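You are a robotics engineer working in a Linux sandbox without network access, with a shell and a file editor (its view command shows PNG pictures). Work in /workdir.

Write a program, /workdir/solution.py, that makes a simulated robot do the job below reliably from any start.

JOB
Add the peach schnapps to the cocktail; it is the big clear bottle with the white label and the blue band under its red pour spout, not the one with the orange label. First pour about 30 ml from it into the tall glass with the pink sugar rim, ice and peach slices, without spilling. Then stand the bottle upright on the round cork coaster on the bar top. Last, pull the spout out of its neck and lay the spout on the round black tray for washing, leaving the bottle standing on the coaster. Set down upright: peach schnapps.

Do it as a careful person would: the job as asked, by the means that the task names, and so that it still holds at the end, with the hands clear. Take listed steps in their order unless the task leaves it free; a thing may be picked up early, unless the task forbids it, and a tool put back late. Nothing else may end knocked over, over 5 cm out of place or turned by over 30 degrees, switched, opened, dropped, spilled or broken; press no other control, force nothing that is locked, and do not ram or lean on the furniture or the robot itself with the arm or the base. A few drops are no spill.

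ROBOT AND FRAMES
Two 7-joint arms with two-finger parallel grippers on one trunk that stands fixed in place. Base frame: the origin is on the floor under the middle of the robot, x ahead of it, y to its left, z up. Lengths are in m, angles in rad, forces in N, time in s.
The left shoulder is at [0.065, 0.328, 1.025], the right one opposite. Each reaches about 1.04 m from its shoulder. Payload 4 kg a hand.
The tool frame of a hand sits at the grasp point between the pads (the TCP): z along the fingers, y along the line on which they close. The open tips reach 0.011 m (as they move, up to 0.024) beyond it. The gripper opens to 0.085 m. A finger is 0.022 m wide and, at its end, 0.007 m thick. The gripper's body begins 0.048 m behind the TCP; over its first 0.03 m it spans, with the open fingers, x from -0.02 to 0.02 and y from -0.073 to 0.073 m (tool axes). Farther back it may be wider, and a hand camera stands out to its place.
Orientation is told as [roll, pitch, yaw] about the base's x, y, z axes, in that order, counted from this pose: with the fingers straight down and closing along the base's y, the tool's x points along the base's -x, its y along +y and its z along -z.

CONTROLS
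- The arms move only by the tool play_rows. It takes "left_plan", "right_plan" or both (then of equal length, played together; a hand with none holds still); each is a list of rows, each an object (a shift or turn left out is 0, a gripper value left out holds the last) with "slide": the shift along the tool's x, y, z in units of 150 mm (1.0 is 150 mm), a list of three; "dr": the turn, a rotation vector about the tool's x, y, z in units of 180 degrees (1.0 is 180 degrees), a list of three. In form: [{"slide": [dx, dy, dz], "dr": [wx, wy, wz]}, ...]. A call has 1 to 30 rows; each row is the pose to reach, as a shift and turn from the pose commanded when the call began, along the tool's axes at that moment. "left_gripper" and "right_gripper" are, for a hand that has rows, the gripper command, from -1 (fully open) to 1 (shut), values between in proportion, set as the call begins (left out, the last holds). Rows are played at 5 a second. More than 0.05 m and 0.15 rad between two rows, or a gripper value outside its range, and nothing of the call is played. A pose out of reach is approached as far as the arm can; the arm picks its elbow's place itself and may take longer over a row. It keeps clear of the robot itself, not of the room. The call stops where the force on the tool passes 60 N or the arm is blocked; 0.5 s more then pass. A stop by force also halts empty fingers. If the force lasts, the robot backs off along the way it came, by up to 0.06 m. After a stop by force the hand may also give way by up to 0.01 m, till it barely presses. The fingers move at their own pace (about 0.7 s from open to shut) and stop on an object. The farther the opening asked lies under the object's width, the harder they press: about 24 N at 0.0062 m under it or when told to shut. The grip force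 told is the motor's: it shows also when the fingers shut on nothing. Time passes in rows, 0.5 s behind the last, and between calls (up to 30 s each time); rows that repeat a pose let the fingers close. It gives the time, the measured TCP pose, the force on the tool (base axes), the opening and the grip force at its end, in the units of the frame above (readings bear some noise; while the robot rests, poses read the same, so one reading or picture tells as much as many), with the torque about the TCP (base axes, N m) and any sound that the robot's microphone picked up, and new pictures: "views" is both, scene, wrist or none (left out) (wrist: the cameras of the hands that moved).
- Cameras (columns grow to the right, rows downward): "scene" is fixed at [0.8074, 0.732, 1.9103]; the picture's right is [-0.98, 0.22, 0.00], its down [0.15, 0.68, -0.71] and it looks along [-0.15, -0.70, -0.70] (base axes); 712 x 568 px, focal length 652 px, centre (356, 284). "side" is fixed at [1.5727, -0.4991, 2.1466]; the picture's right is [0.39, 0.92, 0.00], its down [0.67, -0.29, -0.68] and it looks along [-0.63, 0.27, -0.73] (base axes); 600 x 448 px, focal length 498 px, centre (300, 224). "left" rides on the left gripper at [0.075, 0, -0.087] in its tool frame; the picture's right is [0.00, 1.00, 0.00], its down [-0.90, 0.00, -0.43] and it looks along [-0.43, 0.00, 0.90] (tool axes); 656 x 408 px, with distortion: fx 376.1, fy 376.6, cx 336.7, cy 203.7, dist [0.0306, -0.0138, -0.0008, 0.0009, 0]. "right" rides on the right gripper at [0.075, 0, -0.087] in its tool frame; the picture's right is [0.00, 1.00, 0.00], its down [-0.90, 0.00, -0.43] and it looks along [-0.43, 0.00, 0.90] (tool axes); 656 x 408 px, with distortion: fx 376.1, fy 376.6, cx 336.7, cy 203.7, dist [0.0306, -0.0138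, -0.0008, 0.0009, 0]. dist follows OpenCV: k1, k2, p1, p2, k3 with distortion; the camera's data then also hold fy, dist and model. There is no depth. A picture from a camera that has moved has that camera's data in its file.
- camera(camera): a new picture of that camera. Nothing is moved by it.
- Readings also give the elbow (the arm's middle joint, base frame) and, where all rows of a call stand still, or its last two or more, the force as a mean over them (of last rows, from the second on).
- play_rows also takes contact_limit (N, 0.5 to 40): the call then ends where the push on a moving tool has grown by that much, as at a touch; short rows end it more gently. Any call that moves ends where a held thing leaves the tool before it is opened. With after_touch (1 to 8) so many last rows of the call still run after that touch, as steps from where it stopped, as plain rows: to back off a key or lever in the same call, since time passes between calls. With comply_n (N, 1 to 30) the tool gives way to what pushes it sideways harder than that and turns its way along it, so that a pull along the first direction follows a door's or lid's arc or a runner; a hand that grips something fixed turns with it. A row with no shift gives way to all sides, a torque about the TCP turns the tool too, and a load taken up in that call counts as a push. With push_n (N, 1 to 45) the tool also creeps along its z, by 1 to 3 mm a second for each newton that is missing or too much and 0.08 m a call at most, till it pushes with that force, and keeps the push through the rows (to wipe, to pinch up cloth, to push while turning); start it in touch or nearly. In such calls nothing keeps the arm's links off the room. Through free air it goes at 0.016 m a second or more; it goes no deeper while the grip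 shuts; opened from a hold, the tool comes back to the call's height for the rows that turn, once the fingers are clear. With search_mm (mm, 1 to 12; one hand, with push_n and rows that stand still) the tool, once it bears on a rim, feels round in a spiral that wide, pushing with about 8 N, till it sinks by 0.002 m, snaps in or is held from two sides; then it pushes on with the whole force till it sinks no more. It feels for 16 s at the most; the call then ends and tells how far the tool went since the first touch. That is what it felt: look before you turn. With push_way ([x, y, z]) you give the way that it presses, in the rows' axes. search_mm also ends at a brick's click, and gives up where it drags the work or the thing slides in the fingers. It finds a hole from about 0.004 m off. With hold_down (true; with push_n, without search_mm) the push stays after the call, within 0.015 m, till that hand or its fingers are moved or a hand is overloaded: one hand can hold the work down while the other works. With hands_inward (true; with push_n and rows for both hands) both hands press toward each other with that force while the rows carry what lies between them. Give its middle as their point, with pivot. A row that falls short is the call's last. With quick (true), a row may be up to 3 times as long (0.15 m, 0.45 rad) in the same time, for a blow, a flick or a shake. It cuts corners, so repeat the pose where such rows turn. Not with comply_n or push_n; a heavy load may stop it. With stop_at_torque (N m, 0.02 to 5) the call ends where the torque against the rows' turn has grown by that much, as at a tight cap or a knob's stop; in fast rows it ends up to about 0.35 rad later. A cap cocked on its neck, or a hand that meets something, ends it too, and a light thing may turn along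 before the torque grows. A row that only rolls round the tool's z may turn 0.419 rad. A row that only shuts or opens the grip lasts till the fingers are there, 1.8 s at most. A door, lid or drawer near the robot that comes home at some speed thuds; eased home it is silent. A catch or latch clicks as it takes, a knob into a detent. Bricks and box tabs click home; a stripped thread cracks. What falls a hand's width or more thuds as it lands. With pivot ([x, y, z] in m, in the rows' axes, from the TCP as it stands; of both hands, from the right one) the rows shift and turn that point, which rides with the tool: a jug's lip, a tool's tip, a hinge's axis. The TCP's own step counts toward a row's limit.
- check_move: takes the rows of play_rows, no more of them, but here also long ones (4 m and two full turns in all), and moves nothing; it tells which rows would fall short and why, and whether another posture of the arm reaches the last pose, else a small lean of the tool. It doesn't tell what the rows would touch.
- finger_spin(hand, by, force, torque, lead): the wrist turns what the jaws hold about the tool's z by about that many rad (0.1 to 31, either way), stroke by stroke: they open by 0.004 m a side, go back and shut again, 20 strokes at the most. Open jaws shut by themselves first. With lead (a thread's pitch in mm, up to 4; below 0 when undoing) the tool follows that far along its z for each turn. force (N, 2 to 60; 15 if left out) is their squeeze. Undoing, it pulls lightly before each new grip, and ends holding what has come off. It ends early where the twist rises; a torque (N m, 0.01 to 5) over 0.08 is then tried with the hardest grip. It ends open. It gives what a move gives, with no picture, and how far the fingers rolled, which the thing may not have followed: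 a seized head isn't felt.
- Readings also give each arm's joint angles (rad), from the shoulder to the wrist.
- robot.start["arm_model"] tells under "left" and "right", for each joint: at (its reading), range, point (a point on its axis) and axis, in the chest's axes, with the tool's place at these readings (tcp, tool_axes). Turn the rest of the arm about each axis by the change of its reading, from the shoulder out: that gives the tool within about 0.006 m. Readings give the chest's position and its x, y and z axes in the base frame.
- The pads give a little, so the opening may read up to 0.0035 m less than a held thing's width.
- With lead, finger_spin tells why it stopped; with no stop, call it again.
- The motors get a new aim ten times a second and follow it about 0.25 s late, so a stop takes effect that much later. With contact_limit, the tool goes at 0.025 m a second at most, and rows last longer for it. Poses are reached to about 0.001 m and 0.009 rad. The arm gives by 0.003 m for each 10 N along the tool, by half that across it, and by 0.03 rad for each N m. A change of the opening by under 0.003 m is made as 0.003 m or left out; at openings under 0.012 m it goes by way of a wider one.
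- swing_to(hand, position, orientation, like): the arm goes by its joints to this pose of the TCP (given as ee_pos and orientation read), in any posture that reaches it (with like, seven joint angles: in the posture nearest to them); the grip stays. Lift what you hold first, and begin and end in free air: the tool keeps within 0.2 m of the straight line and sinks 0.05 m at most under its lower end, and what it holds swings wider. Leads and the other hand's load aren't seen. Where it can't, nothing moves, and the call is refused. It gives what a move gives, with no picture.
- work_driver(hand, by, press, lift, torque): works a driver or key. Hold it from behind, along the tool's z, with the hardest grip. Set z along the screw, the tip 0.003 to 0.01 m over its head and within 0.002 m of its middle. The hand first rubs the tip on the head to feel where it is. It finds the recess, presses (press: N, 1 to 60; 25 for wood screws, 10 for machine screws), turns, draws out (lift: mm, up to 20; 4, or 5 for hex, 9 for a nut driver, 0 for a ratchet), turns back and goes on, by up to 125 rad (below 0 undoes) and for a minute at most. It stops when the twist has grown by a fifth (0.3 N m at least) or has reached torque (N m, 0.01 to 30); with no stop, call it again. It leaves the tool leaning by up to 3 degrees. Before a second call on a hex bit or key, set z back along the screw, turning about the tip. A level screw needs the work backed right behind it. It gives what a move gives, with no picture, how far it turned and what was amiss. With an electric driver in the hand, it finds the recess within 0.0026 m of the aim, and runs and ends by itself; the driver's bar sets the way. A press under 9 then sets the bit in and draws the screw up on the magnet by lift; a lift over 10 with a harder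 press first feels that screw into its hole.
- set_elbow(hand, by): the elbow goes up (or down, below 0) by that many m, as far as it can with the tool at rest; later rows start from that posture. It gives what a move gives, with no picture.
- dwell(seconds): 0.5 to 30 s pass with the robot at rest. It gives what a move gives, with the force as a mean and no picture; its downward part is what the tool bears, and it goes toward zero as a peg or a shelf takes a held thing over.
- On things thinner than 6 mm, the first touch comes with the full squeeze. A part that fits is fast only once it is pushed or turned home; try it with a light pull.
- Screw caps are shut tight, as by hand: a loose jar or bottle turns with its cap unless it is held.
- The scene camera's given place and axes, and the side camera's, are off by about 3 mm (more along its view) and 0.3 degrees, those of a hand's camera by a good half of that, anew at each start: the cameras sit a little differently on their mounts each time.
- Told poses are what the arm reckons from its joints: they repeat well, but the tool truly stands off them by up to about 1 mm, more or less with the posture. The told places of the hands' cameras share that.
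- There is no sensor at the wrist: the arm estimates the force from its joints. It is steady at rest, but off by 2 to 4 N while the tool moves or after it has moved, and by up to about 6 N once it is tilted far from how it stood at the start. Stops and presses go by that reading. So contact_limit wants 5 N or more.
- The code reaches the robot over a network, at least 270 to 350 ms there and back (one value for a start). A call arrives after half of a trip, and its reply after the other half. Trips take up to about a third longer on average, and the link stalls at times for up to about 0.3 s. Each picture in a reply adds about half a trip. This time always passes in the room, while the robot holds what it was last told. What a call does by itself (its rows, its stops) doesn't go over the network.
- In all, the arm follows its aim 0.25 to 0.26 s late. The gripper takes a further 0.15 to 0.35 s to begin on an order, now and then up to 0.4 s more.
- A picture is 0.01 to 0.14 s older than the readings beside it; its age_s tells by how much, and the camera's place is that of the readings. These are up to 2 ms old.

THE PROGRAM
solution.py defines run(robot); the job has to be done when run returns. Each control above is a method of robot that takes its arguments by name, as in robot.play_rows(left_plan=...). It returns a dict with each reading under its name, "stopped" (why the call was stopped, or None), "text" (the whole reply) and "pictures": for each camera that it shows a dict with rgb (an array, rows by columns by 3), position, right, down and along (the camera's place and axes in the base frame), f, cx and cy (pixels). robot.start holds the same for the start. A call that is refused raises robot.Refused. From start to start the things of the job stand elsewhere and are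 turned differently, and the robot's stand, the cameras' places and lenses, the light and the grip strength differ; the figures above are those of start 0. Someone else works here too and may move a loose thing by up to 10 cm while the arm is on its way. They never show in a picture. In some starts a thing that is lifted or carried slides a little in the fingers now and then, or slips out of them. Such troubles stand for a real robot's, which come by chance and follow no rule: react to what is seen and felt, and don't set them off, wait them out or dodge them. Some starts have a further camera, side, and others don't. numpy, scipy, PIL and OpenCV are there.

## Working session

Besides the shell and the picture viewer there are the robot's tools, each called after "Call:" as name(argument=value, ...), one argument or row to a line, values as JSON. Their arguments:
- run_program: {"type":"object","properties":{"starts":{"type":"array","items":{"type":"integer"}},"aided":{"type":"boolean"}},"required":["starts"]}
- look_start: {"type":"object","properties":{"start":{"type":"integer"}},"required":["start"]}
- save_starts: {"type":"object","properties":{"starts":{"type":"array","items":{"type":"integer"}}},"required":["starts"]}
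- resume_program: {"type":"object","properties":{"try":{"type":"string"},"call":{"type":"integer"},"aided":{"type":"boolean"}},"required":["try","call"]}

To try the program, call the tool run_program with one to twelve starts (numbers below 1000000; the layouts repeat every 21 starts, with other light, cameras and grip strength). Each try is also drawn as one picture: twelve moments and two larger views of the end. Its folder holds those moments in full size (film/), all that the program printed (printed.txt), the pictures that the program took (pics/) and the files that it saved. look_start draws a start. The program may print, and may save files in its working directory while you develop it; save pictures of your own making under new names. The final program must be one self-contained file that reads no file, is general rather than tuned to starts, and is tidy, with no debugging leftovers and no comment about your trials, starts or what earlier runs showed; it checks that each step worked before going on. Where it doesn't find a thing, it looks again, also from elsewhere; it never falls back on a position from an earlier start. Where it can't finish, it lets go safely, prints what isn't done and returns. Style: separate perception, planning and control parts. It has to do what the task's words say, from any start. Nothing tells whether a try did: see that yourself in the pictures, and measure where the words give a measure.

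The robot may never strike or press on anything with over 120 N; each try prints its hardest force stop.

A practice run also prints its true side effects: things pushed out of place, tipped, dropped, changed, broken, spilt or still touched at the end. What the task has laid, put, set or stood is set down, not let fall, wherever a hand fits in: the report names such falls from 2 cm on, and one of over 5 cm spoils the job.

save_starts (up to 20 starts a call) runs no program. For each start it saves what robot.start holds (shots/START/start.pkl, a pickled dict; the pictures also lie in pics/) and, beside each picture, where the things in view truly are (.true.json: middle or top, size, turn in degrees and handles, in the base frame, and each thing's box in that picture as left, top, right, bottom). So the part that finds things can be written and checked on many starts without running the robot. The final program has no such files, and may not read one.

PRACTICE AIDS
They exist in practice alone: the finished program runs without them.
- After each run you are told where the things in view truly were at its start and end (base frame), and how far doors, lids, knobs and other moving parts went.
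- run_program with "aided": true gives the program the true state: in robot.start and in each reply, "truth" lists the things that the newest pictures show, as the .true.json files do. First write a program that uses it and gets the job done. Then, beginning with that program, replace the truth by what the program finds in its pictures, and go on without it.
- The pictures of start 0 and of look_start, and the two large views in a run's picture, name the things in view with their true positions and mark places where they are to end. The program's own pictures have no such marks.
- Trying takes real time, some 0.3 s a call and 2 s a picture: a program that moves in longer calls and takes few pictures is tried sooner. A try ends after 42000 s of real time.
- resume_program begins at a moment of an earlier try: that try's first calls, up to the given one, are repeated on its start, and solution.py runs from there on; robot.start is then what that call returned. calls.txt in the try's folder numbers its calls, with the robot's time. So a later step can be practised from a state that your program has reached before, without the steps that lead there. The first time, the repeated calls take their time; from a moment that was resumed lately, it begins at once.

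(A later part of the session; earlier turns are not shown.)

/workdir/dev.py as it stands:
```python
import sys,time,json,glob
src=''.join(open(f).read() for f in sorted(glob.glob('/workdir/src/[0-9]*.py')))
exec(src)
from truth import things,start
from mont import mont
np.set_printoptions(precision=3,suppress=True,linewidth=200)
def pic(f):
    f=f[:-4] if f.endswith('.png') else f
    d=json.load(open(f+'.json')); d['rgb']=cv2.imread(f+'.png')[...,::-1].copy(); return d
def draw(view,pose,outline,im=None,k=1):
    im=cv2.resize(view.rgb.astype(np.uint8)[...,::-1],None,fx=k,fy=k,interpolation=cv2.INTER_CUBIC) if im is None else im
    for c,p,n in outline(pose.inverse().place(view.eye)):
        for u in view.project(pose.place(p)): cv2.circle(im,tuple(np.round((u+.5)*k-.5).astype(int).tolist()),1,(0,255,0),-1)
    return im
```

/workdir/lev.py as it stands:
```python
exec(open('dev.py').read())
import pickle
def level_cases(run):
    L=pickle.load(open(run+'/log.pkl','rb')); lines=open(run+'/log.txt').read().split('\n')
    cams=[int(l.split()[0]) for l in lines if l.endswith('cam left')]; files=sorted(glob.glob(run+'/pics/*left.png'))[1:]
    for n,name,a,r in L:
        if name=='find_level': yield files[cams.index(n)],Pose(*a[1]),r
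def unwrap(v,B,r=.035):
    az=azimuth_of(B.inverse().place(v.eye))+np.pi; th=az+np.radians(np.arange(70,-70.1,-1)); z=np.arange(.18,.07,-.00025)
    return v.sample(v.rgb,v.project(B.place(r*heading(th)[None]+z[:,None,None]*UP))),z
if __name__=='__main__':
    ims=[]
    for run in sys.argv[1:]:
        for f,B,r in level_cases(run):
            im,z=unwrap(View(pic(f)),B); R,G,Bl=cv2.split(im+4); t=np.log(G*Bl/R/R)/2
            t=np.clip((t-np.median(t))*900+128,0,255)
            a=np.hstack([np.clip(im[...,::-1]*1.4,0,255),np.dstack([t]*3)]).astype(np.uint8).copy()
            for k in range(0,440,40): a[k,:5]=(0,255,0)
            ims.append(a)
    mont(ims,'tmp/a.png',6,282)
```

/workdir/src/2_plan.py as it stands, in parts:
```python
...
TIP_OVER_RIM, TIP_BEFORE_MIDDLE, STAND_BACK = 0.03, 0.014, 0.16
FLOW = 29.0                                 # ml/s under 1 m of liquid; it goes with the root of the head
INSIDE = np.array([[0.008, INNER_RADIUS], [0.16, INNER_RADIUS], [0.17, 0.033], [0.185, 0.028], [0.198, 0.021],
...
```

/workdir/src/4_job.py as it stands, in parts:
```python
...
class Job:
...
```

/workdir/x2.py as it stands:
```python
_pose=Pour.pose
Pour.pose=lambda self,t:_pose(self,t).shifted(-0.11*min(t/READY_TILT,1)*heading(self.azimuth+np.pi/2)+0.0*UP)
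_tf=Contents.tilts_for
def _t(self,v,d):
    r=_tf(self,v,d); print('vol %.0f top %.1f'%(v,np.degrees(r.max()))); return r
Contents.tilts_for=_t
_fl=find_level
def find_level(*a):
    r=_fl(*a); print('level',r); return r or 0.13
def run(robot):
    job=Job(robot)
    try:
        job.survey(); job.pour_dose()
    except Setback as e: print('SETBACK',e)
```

Call:
run_program(
  starts=[0,1,20,2,4,9,11,15],
  aided=true,
)

```text
start 0: the program ran to its end; ended at 114 s after 56 calls; force stops 0; side effects: spilled 27 ml or g; schnapps is still touched; something was spilt; picture: runs/011_start0/film.png
truly, at the start (base frame, m): peach schnapps bottle middle [0.511, -0.035, 1.091], turned -34.0 degrees; sugar-rimmed glass middle [0.694, -0.012, 1.058], turned 90.0 degrees; coaster middle [0.545, 0.209, 0.948], turned 98.0 degrees; round tray middle [0.983, -0.001, 0.957], turned -90.0 degrees; peach vodka bottle middle [0.71, -0.368, 1.088], turned 114.0 degrees; pour spout middle [0.511, -0.035, 1.252], turned -34.0 degrees; pour spout middle [0.71, -0.368, 1.246], turned 114.0 degrees; ice cube middle [0.722, 0.412, 0.995], turned 94.0 degrees; ice cube middle [0.735, 0.366, 1.001], turned 48.0 degrees; ice cube middle [0.741, 0.451, 0.993], turned 103.0 degrees; ice cube middle [0.761, 0.353, 0.992], turned 108.0 degrees; ice cube middle [0.754, 0.417, 0.994], turned -135.0 degrees; ice cube middle [0.785, 0.36, 1.012], turned 84.0 degrees; ice bucket middle [0.785, 0.41, 1.005], turned 90.0 degrees; paper straw middle [0.728, 0.588, 1.053], turned -132.0 degrees; ice cube middle [0.79, 0.424, 1.006], turned 156.0 degrees
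truly, at the end (base frame, m): peach schnapps bottle middle [0.552, -0.11, 1.117], turned 44.0 degrees; sugar-rimmed glass middle [0.694, -0.012, 1.058], turned 90.0 degrees; coaster middle [0.545, 0.209, 0.948], turned 98.0 degrees; round tray middle [0.983, -0.001, 0.957], turned -90.0 degrees; ice cube middle [0.701, -0.026, 1.138], turned 88.0 degrees; pour spout middle [0.552, -0.109, 1.278], turned 44.0 degrees; ice cube middle [0.687, 0.001, 1.166], turned 97.0 degrees; ice cube middle [0.704, 0.003, 1.138], turned 84.0 degrees; pour spout middle [0.71, -0.368, 1.246], turned 114.0 degrees; peach vodka bottle middle [0.71, -0.368, 1.088], turned 114.0 degrees; peach bellini bottle middle [0.865, -0.355, 1.058], turned 120.0 degrees; twist-off cap middle [0.865, -0.355, 1.171], turned 120.0 degrees; scored flap middle [0.95, -0.262, 1.04], turned to 0.0 degrees (shut 0.0, open 80.0); ring pull middle [0.958, -0.283, 1.042], turned to -0.0 degrees (shut 0.0, open 85.0); lemon-lime soda can middle [0.955, -0.275, 0.994], turned 110.0 degrees
truly, parts that move: scored flap turns from 0 (shut) to 80 (open) degrees: 0 at the start, 0 to 0 on the way, 0 at the end; ring pull turns from 0 (shut) to 85 (open) degrees: -0 at the start, -0 to -0 on the way, -0 at the end
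level 0.13374999999999995
vol 489 top 109.0
level 0.12874999999999995

start 1: the program ran to its end; ended at 125 s after 55 calls; force stops 0; side effects: spilled 27 ml or g; schnapps is still touched; something was spilt; picture: runs/011_start1/film.png
truly, at the start (base frame, m): peach schnapps bottle middle [0.556, -0.269, 1.091], turned -121.0 degrees; sugar-rimmed glass middle [0.694, -0.062, 1.058], turned 90.0 degrees; coaster middle [0.5, 0.012, 0.948], turned -144.0 degrees; round tray middle [0.93, -0.06, 0.957], turned 90.0 degrees; pour spout middle [0.556, -0.269, 1.252], turned -121.0 degrees; peach vodka bottle middle [0.71, -0.418, 1.088], turned 114.0 degrees; pour spout middle [0.71, -0.418, 1.246], turned 114.0 degrees; ice cube middle [0.722, 0.362, 0.995], turned 94.0 degrees; ice cube middle [0.735, 0.316, 1.001], turned 48.0 degrees; ice cube middle [0.731, 0.33, 0.976], turned 106.0 degrees; ice cube middle [0.741, 0.401, 0.993], turned 103.0 degrees; ice cube middle [0.754, 0.367, 0.994], turned -135.0 degrees; ice cube middle [0.761, 0.303, 0.992], turned 108.0 degrees; ice cube middle [0.764, 0.337, 0.993], turned 106.0 degrees; ice cube middle [0.701, -0.076, 1.139], turned 88.0 degrees; ice cube middle [0.687, -0.049, 1.166], turned 97.0 degrees
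truly, at the end (base frame, m): peach schnapps bottle middle [0.555, -0.159, 1.113], turned 49.0 degrees; sugar-rimmed glass middle [0.694, -0.062, 1.058], turned 90.0 degrees; coaster middle [0.5, 0.012, 0.948], turned -144.0 degrees; round tray middle [0.93, -0.06, 0.957], turned 90.0 degrees; ice cube middle [0.674, -0.057, 1.14], turned 84.0 degrees; ice cube middle [0.701, -0.076, 1.138], turned 88.0 degrees; pour spout middle [0.553, -0.158, 1.275], turned 49.0 degrees; ice cube middle [0.687, -0.049, 1.166], turned 97.0 degrees; ice cube middle [0.704, -0.047, 1.138], turned 84.0 degrees; pour spout middle [0.71, -0.418, 1.246], turned 114.0 degrees; peach vodka bottle middle [0.71, -0.418, 1.088], turned 114.0 degrees; peach bellini bottle middle [0.865, -0.405, 1.058], turned 120.0 degrees; twist-off cap middle [0.865, -0.405, 1.171], turned 120.0 degrees; scored flap middle [0.95, -0.312, 1.04], turned to 0.0 degrees (shut 0.0, open 80.0); ring pull middle [0.958, -0.333, 1.042], turned to -0.0 degrees (shut 0.0, open 85.0); lemon-lime soda can middle [0.955, -0.325, 0.994], turned 110.0 degrees
truly, parts that move: scored flap turns from 0 (shut) to 80 (open) degrees: 0 at the start, 0 to 0 on the way, 0 at the end; ring pull turns from 0 (shut) to 85 (open) degrees: -0 at the start, -0 to -0 on the way, -0 at the end
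level 0.13924999999999996
vol 510 top 107.8
level 0.13174999999999995

start 20: the program ran to its end; ended at 90 s after 41 calls; force stops 0; side effects: spilled 28 ml or g; schnapps is still touched; something was spilt; picture: runs/011_start20/film.png
truly, at the start (base frame, m): peach schnapps bottle middle [0.509, -0.128, 1.091], turned 82.0 degrees; sugar-rimmed glass middle [0.744, -0.012, 1.058], turned 90.0 degrees; coaster middle [0.69, 0.175, 0.948], turned 34.0 degrees; round tray middle [0.99, -0.023, 0.957], turned -179.0 degrees; pour spout middle [0.509, -0.128, 1.252], turned 82.0 degrees; peach vodka bottle middle [0.76, -0.368, 1.088], turned 114.0 degrees; pour spout middle [0.76, -0.368, 1.246], turned 114.0 degrees; ice cube middle [0.772, 0.412, 0.995], turned 94.0 degrees; ice cube middle [0.785, 0.366, 1.001], turned 48.0 degrees
truly, at the end (base frame, m): peach schnapps bottle middle [0.603, -0.111, 1.118], turned 48.0 degrees; sugar-rimmed glass middle [0.744, -0.012, 1.058], turned 90.0 degrees; coaster middle [0.69, 0.175, 0.948], turned 34.0 degrees; round tray middle [0.99, -0.023, 0.957], turned -179.0 degrees; ice cube middle [0.751, -0.026, 1.138], turned 88.0 degrees; pour spout middle [0.602, -0.112, 1.279], turned 48.0 degrees; ice cube middle [0.737, 0.001, 1.166], turned 97.0 degrees; ice cube middle [0.754, 0.003, 1.138], turned 84.0 degrees; pour spout middle [0.76, -0.368, 1.246], turned 114.0 degrees; peach vodka bottle middle [0.76, -0.368, 1.088], turned 114.0 degrees; peach bellini bottle middle [0.915, -0.355, 1.058], turned 120.0 degrees; twist-off cap middle [0.915, -0.355, 1.171], turned 120.0 degrees; scored flap middle [1.0, -0.262, 1.04], turned to 0.0 degrees (shut 0.0, open 80.0); ring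 pull middle [1.008, -0.283, 1.042], turned to -0.0 degrees (shut 0.0, open 85.0); lemon-lime soda can middle [1.005, -0.275, 0.994], turned 110.0 degrees
truly, parts that move: scored flap turns from 0 (shut) to 80 (open) degrees: 0 at the start, 0 to 0 on the way, 0 at the end; ring pull turns from 0 (shut) to 85 (open) degrees: -0 at the start, -0 to -0 on the way, -0 at the end
level 0.15599999999999997
vol 575 top 104.4
level 0.14874999999999997

start 2: the program ran to its end; ended at 93 s after 42 calls; force stops 0; side effects: spilled 28 ml or g; schnapps is still touched; something was spilt; picture: runs/011_start2/film.png
truly, at the start (base frame, m): peach schnapps bottle middle [0.507, -0.093, 1.091], turned 80.0 degrees; sugar-rimmed glass middle [0.744, 0.038, 1.058], turned 90.0 degrees; coaster middle [0.617, 0.168, 0.948], turned -1.0 degrees; round tray middle [1.033, 0.016, 0.957], turned -93.0 degrees; pour spout middle [0.507, -0.093, 1.252], turned 80.0 degrees; peach vodka bottle middle [0.76, -0.318, 1.088], turned 114.0 degrees; pour spout middle [0.76, -0.318, 1.246], turned 114.0 degrees; ice cube middle [0.772, 0.462, 0.995], turned 94.0 degrees
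truly, at the end (base frame, m): peach schnapps bottle middle [0.608, -0.057, 1.115], turned 46.0 degrees; sugar-rimmed glass middle [0.744, 0.038, 1.058], turned 90.0 degrees; coaster middle [0.617, 0.168, 0.948], turned -1.0 degrees; round tray middle [1.033, 0.016, 0.957], turned -93.0 degrees; ice cube middle [0.724, 0.043, 1.14], turned 84.0 degrees; ice cube middle [0.751, 0.024, 1.138], turned 88.0 degrees; pour spout middle [0.608, -0.058, 1.276], turned 46.0 degrees; ice cube middle [0.737, 0.051, 1.166], turned 97.0 degrees; ice cube middle [0.754, 0.053, 1.138], turned 84.0 degrees; pour spout middle [0.76, -0.318, 1.246], turned 114.0 degrees; peach vodka bottle middle [0.76, -0.318, 1.088], turned 114.0 degrees; peach bellini bottle middle [0.915, -0.305, 1.058], turned 120.0 degrees; twist-off cap middle [0.915, -0.305, 1.171], turned 120.0 degrees; scored flap middle [1.0, -0.212, 1.04], turned to 0.0 degrees (shut 0.0, open 80.0); ring pull middle [1.008, -0.233, 1.042], turned to -0.0 degrees (shut 0.0, open 85.0); lemon-lime soda can middle [1.005, -0.225, 0.994], turned 110.0 degrees
truly, parts that move: scored flap turns from 0 (shut) to 80 (open) degrees: 0 at the start, 0 to 0 on the way, 0 at the end; ring pull turns from 0 (shut) to 85 (open) degrees: -0 at the start, -0 to -0 on the way, -0 at the end
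level 0.11524999999999994
vol 417 top 113.7
level 0.15024999999999997

start 4: the program ran to its end; ended at 113 s after 49 calls; force stops 0; side effects: spilled 28 ml or g; schnapps is still touched; something was spilt; picture: runs/011_start4/film.png
truly, at the start (base frame, m): peach schnapps bottle middle [0.534, -0.259, 1.091], turned -31.0 degrees; sugar-rimmed glass middle [0.694, -0.012, 1.058], turned 90.0 degrees; coaster middle [0.464, 0.142, 0.948], turned 123.0 degrees; round tray middle [0.93, -0.01, 0.957], turned 90.0 degrees; pour spout middle [0.534, -0.259, 1.252], turned -31.0 degrees; peach vodka bottle middle [0.71, -0.368, 1.088], turned 114.0 degrees; pour spout middle [0.71, -0.368, 1.246], turned 114.0 degrees; ice cube middle [0.722, 0.412, 0.995], turned 94.0 degrees; ice cube middle [0.741, 0.451, 0.993], turned 103.0 degrees; ice cube middle [0.754, 0.417, 0.994], turned -135.0 degrees; ice cube middle [0.764, 0.387, 0.993], turned 106.0 degrees; ice cube middle [0.785, 0.36, 1.012], turned 84.0 degrees; ice cube middle [0.775, 0.446, 0.989], turned 149.0 degrees; ice bucket middle [0.785, 0.41, 1.005], turned 90.0 degrees; paper straw middle [0.728, 0.588, 1.053], turned -132.0 degrees; ice cube middle [0.79, 0.424, 1.006], turned 156.0 degrees
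truly, at the end (base frame, m): peach schnapps bottle middle [0.552, -0.109, 1.116], turned 24.0 degrees; sugar-rimmed glass middle [0.694, -0.012, 1.058], turned 90.0 degrees; coaster middle [0.464, 0.142, 0.948], turned 123.0 degrees; round tray middle [0.93, -0.01, 0.957], turned 90.0 degrees; ice cube middle [0.674, -0.007, 1.14], turned 84.0 degrees; ice cube middle [0.701, -0.026, 1.138], turned 88.0 degrees; pour spout middle [0.552, -0.108, 1.277], turned 24.0 degrees; ice cube middle [0.687, 0.001, 1.166], turned 97.0 degrees; ice cube middle [0.704, 0.003, 1.138], turned 84.0 degrees; pour spout middle [0.71, -0.368, 1.246], turned 114.0 degrees; peach vodka bottle middle [0.71, -0.368, 1.088], turned 114.0 degrees; peach bellini bottle middle [0.865, -0.355, 1.058], turned 120.0 degrees; twist-off cap middle [0.865, -0.355, 1.171], turned 120.0 degrees; scored flap middle [0.95, -0.262, 1.04], turned to 0.0 degrees (shut 0.0, open 80.0); ring pull middle [0.958, -0.283, 1.042], turned to -0.0 degrees (shut 0.0, open 85.0); lemon-lime soda can middle [0.955, -0.275, 0.994], turned 110.0 degrees
truly, parts that move: scored flap turns from 0 (shut) to 80 (open) degrees: 0 at the start, 0 to 0 on the way, 0 at the end; ring pull turns from 0 (shut) to 85 (open) degrees: -0 at the start, -0 to -0 on the way, -0 at the end
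level 0.15174999999999997
vol 559 top 105.2
level 0.14499999999999996

start 9: the program ran to its end; ended at 127 s after 57 calls; force stops 0; side effects: spilled 27 ml or g; schnapps is still touched; something was spilt; picture: runs/011_start9/film.png
truly, at the start (base frame, m): peach schnapps bottle middle [0.671, -0.225, 1.091], turned -83.0 degrees; sugar-rimmed glass middle [0.744, -0.062, 1.058], turned 90.0 degrees; coaster middle [0.535, -0.072, 0.948], turned -56.0 degrees; round tray middle [0.98, -0.06, 0.957], turned 90.0 degrees; pour spout middle [0.671, -0.225, 1.252], turned -83.0 degrees; peach vodka bottle middle [0.76, -0.418, 1.088], turned 114.0 degrees; pour spout middle [0.76, -0.418, 1.246], turned 114.0 degrees; ice cube middle [0.772, 0.362, 0.995], turned 94.0 degrees; ice cube middle [0.791, 0.401, 0.993], turned 103.0 degrees; ice cube middle [0.724, -0.057, 1.14], turned 84.0 degrees
truly, at the end (base frame, m): peach schnapps bottle middle [0.603, -0.157, 1.119], turned 27.0 degrees; sugar-rimmed glass middle [0.744, -0.062, 1.058], turned 90.0 degrees; coaster middle [0.535, -0.072, 0.948], turned -56.0 degrees; round tray middle [0.98, -0.06, 0.957], turned 90.0 degrees; ice cube middle [0.724, -0.057, 1.14], turned 84.0 degrees; ice cube middle [0.751, -0.076, 1.138], turned 88.0 degrees; pour spout middle [0.601, -0.157, 1.28], turned 27.0 degrees; ice cube middle [0.737, -0.049, 1.166], turned 97.0 degrees; ice cube middle [0.754, -0.047, 1.138], turned 84.0 degrees; peach vodka bottle middle [0.76, -0.418, 1.088], turned 114.0 degrees; pour spout middle [0.76, -0.418, 1.246], turned 114.0 degrees; peach bellini bottle middle [0.915, -0.405, 1.058], turned 120.0 degrees; twist-off cap middle [0.915, -0.405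, 1.171], turned 120.0 degrees; scored flap middle [1.0, -0.312, 1.04], turned to 0.0 degrees (shut 0.0, open 80.0); ring pull middle [1.008, -0.333, 1.042], turned to -0.0 degrees (shut 0.0, open 85.0); lemon-lime soda can middle [1.005, -0.325, 0.994], turned 110.0 degrees
truly, parts that move: scored flap turns from 0 (shut) to 80 (open) degrees: 0 at the start, 0 to 0 on the way, 0 at the end; ring pull turns from 0 (shut) to 85 (open) degrees: -0 at the start, -0 to -0 on the way, -0 at the end
level 0.14224999999999996
vol 522 top 107.1
level 0.13324999999999995

start 11: the program ran to its end; ended at 95 s after 49 calls; force stops 0; side effects: spilled 28 ml or g; schnapps is still touched; something was spilt; picture: runs/011_start11/film.png
truly, at the start (base frame, m): peach schnapps bottle middle [0.503, -0.104, 1.091], turned -9.0 degrees; sugar-rimmed glass middle [0.744, -0.062, 1.058], turned 90.0 degrees; coaster middle [0.562, 0.113, 0.948], turned 81.0 degrees; round tray middle [1.024, -0.076, 0.957], turned 90.0 degrees; pour spout middle [0.503, -0.104, 1.252], turned -9.0 degrees; peach vodka bottle middle [0.76, -0.418, 1.088], turned 114.0 degrees; pour spout middle [0.76, -0.418, 1.246], turned 114.0 degrees; ice cube middle [0.785, 0.316, 1.001], turned 48.0 degrees; ice cube middle [0.791, 0.401, 0.993], turned 103.0 degrees; ice cube middle [0.724, -0.057, 1.14], turned 84.0 degrees
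truly, at the end (base frame, m): peach schnapps bottle middle [0.6, -0.157, 1.119], turned 47.0 degrees; sugar-rimmed glass middle [0.744, -0.062, 1.058], turned 90.0 degrees; coaster middle [0.562, 0.113, 0.948], turned 81.0 degrees; round tray middle [1.024, -0.076, 0.957], turned 90.0 degrees; ice cube middle [0.724, -0.057, 1.14], turned 84.0 degrees; ice cube middle [0.751, -0.076, 1.138], turned 88.0 degrees; pour spout middle [0.601, -0.158, 1.28], turned 47.0 degrees; ice cube middle [0.737, -0.049, 1.166], turned 97.0 degrees; ice cube middle [0.754, -0.047, 1.138], turned 84.0 degrees; pour spout middle [0.76, -0.418, 1.246], turned 114.0 degrees; peach vodka bottle middle [0.76, -0.418, 1.088], turned 114.0 degrees; peach bellini bottle middle [0.915, -0.405, 1.058], turned 120.0 degrees; twist-off cap middle [0.915, -0.405, 1.171], turned 120.0 degrees; scored flap middle [1.0, -0.312, 1.04], turned to 0.0 degrees (shut 0.0, open 80.0); ring pull middle [1.008, -0.333, 1.042], turned to -0.0 degrees (shut 0.0, open 85.0)
truly, parts that move: scored flap turns from 0 (shut) to 80 (open) degrees: 0 at the start, 0 to 0 on the way, 0 at the end; ring pull turns from 0 (shut) to 85 (open) degrees: -0 at the start, -0 to -0 on the way, -0 at the end
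level 0.11974999999999994
vol 434 top 112.4
level 0.11424999999999993

start 15: the program ran to its end; ended at 98 s after 43 calls; force stops 0; side effects: spilled 27 ml or g; schnapps is still touched; something was spilt; picture: runs/011_start15/film.png
truly, at the start (base frame, m): peach schnapps bottle middle [0.602, -0.262, 1.091], turned 17.0 degrees; sugar-rimmed glass middle [0.694, -0.062, 1.058], turned 90.0 degrees; coaster middle [0.645, 0.167, 0.948], turned -11.0 degrees; round tray middle [0.93, -0.06, 0.957], turned 90.0 degrees; pour spout middle [0.602, -0.262, 1.252], turned 17.0 degrees; peach vodka bottle middle [0.71, -0.418, 1.088], turned 114.0 degrees; pour spout middle [0.71, -0.418, 1.246], turned 114.0 degrees; ice cube middle [0.722, 0.362, 0.995], turned 94.0 degrees; ice cube middle [0.735, 0.316, 1.001], turned 48.0 degrees; ice cube middle [0.731, 0.33, 0.976], turned 106.0 degrees; ice cube middle [0.741, 0.401, 0.993], turned 103.0 degrees; ice cube middle [0.754, 0.367, 0.994], turned -135.0 degrees; ice cube middle [0.674, -0.057, 1.14], turned 84.0 degrees; ice cube middle [0.761, 0.303, 0.992], turned 108.0 degrees; ice cube middle [0.764, 0.337, 0.993], turned 106.0 degrees; paper straw middle [0.728, 0.538, 1.053], turned -132.0 degrees
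truly, at the end (base frame, m): peach schnapps bottle middle [0.552, -0.158, 1.119], turned 29.0 degrees; sugar-rimmed glass middle [0.694, -0.062, 1.058], turned 90.0 degrees; coaster middle [0.645, 0.167, 0.948], turned -11.0 degrees; round tray middle [0.93, -0.06, 0.957], turned 90.0 degrees; ice cube middle [0.674, -0.057, 1.14], turned 84.0 degrees; ice cube middle [0.701, -0.076, 1.138], turned 88.0 degrees; pour spout middle [0.552, -0.159, 1.28], turned 29.0 degrees; ice cube middle [0.687, -0.049, 1.166], turned 97.0 degrees; ice cube middle [0.704, -0.047, 1.138], turned 84.0 degrees; pour spout middle [0.71, -0.418, 1.246], turned 114.0 degrees; peach vodka bottle middle [0.71, -0.418, 1.088], turned 114.0 degrees; twist-off cap middle [0.865, -0.405, 1.171], turned 120.0 degrees; peach bellini bottle middle [0.865, -0.405, 1.058], turned 120.0 degrees; scored flap middle [0.95, -0.312, 1.04], turned to 0.0 degrees (shut 0.0, open 80.0); ring pull middle [0.958, -0.333, 1.042], turned to -0.0 degrees (shut 0.0, open 85.0)
truly, parts that move: scored flap turns from 0 (shut) to 80 (open) degrees: 0 at the start, 0 to 0 on the way, 0 at the end; ring pull turns from 0 (shut) to 85 (open) degrees: -0 at the start, -0 to -0 on the way, -0 at the end
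level 0.12699999999999995
vol 463 top 110.4
level 0.11724999999999994
```

```bash
cd /workdir && sed -i 's/^FLOW = 29.0 /FLOW = 26.6 /' src/2_plan.py
python3 lev.py runs/011_start{2,9,11,15,0,4}
```

```text
(no output)
```

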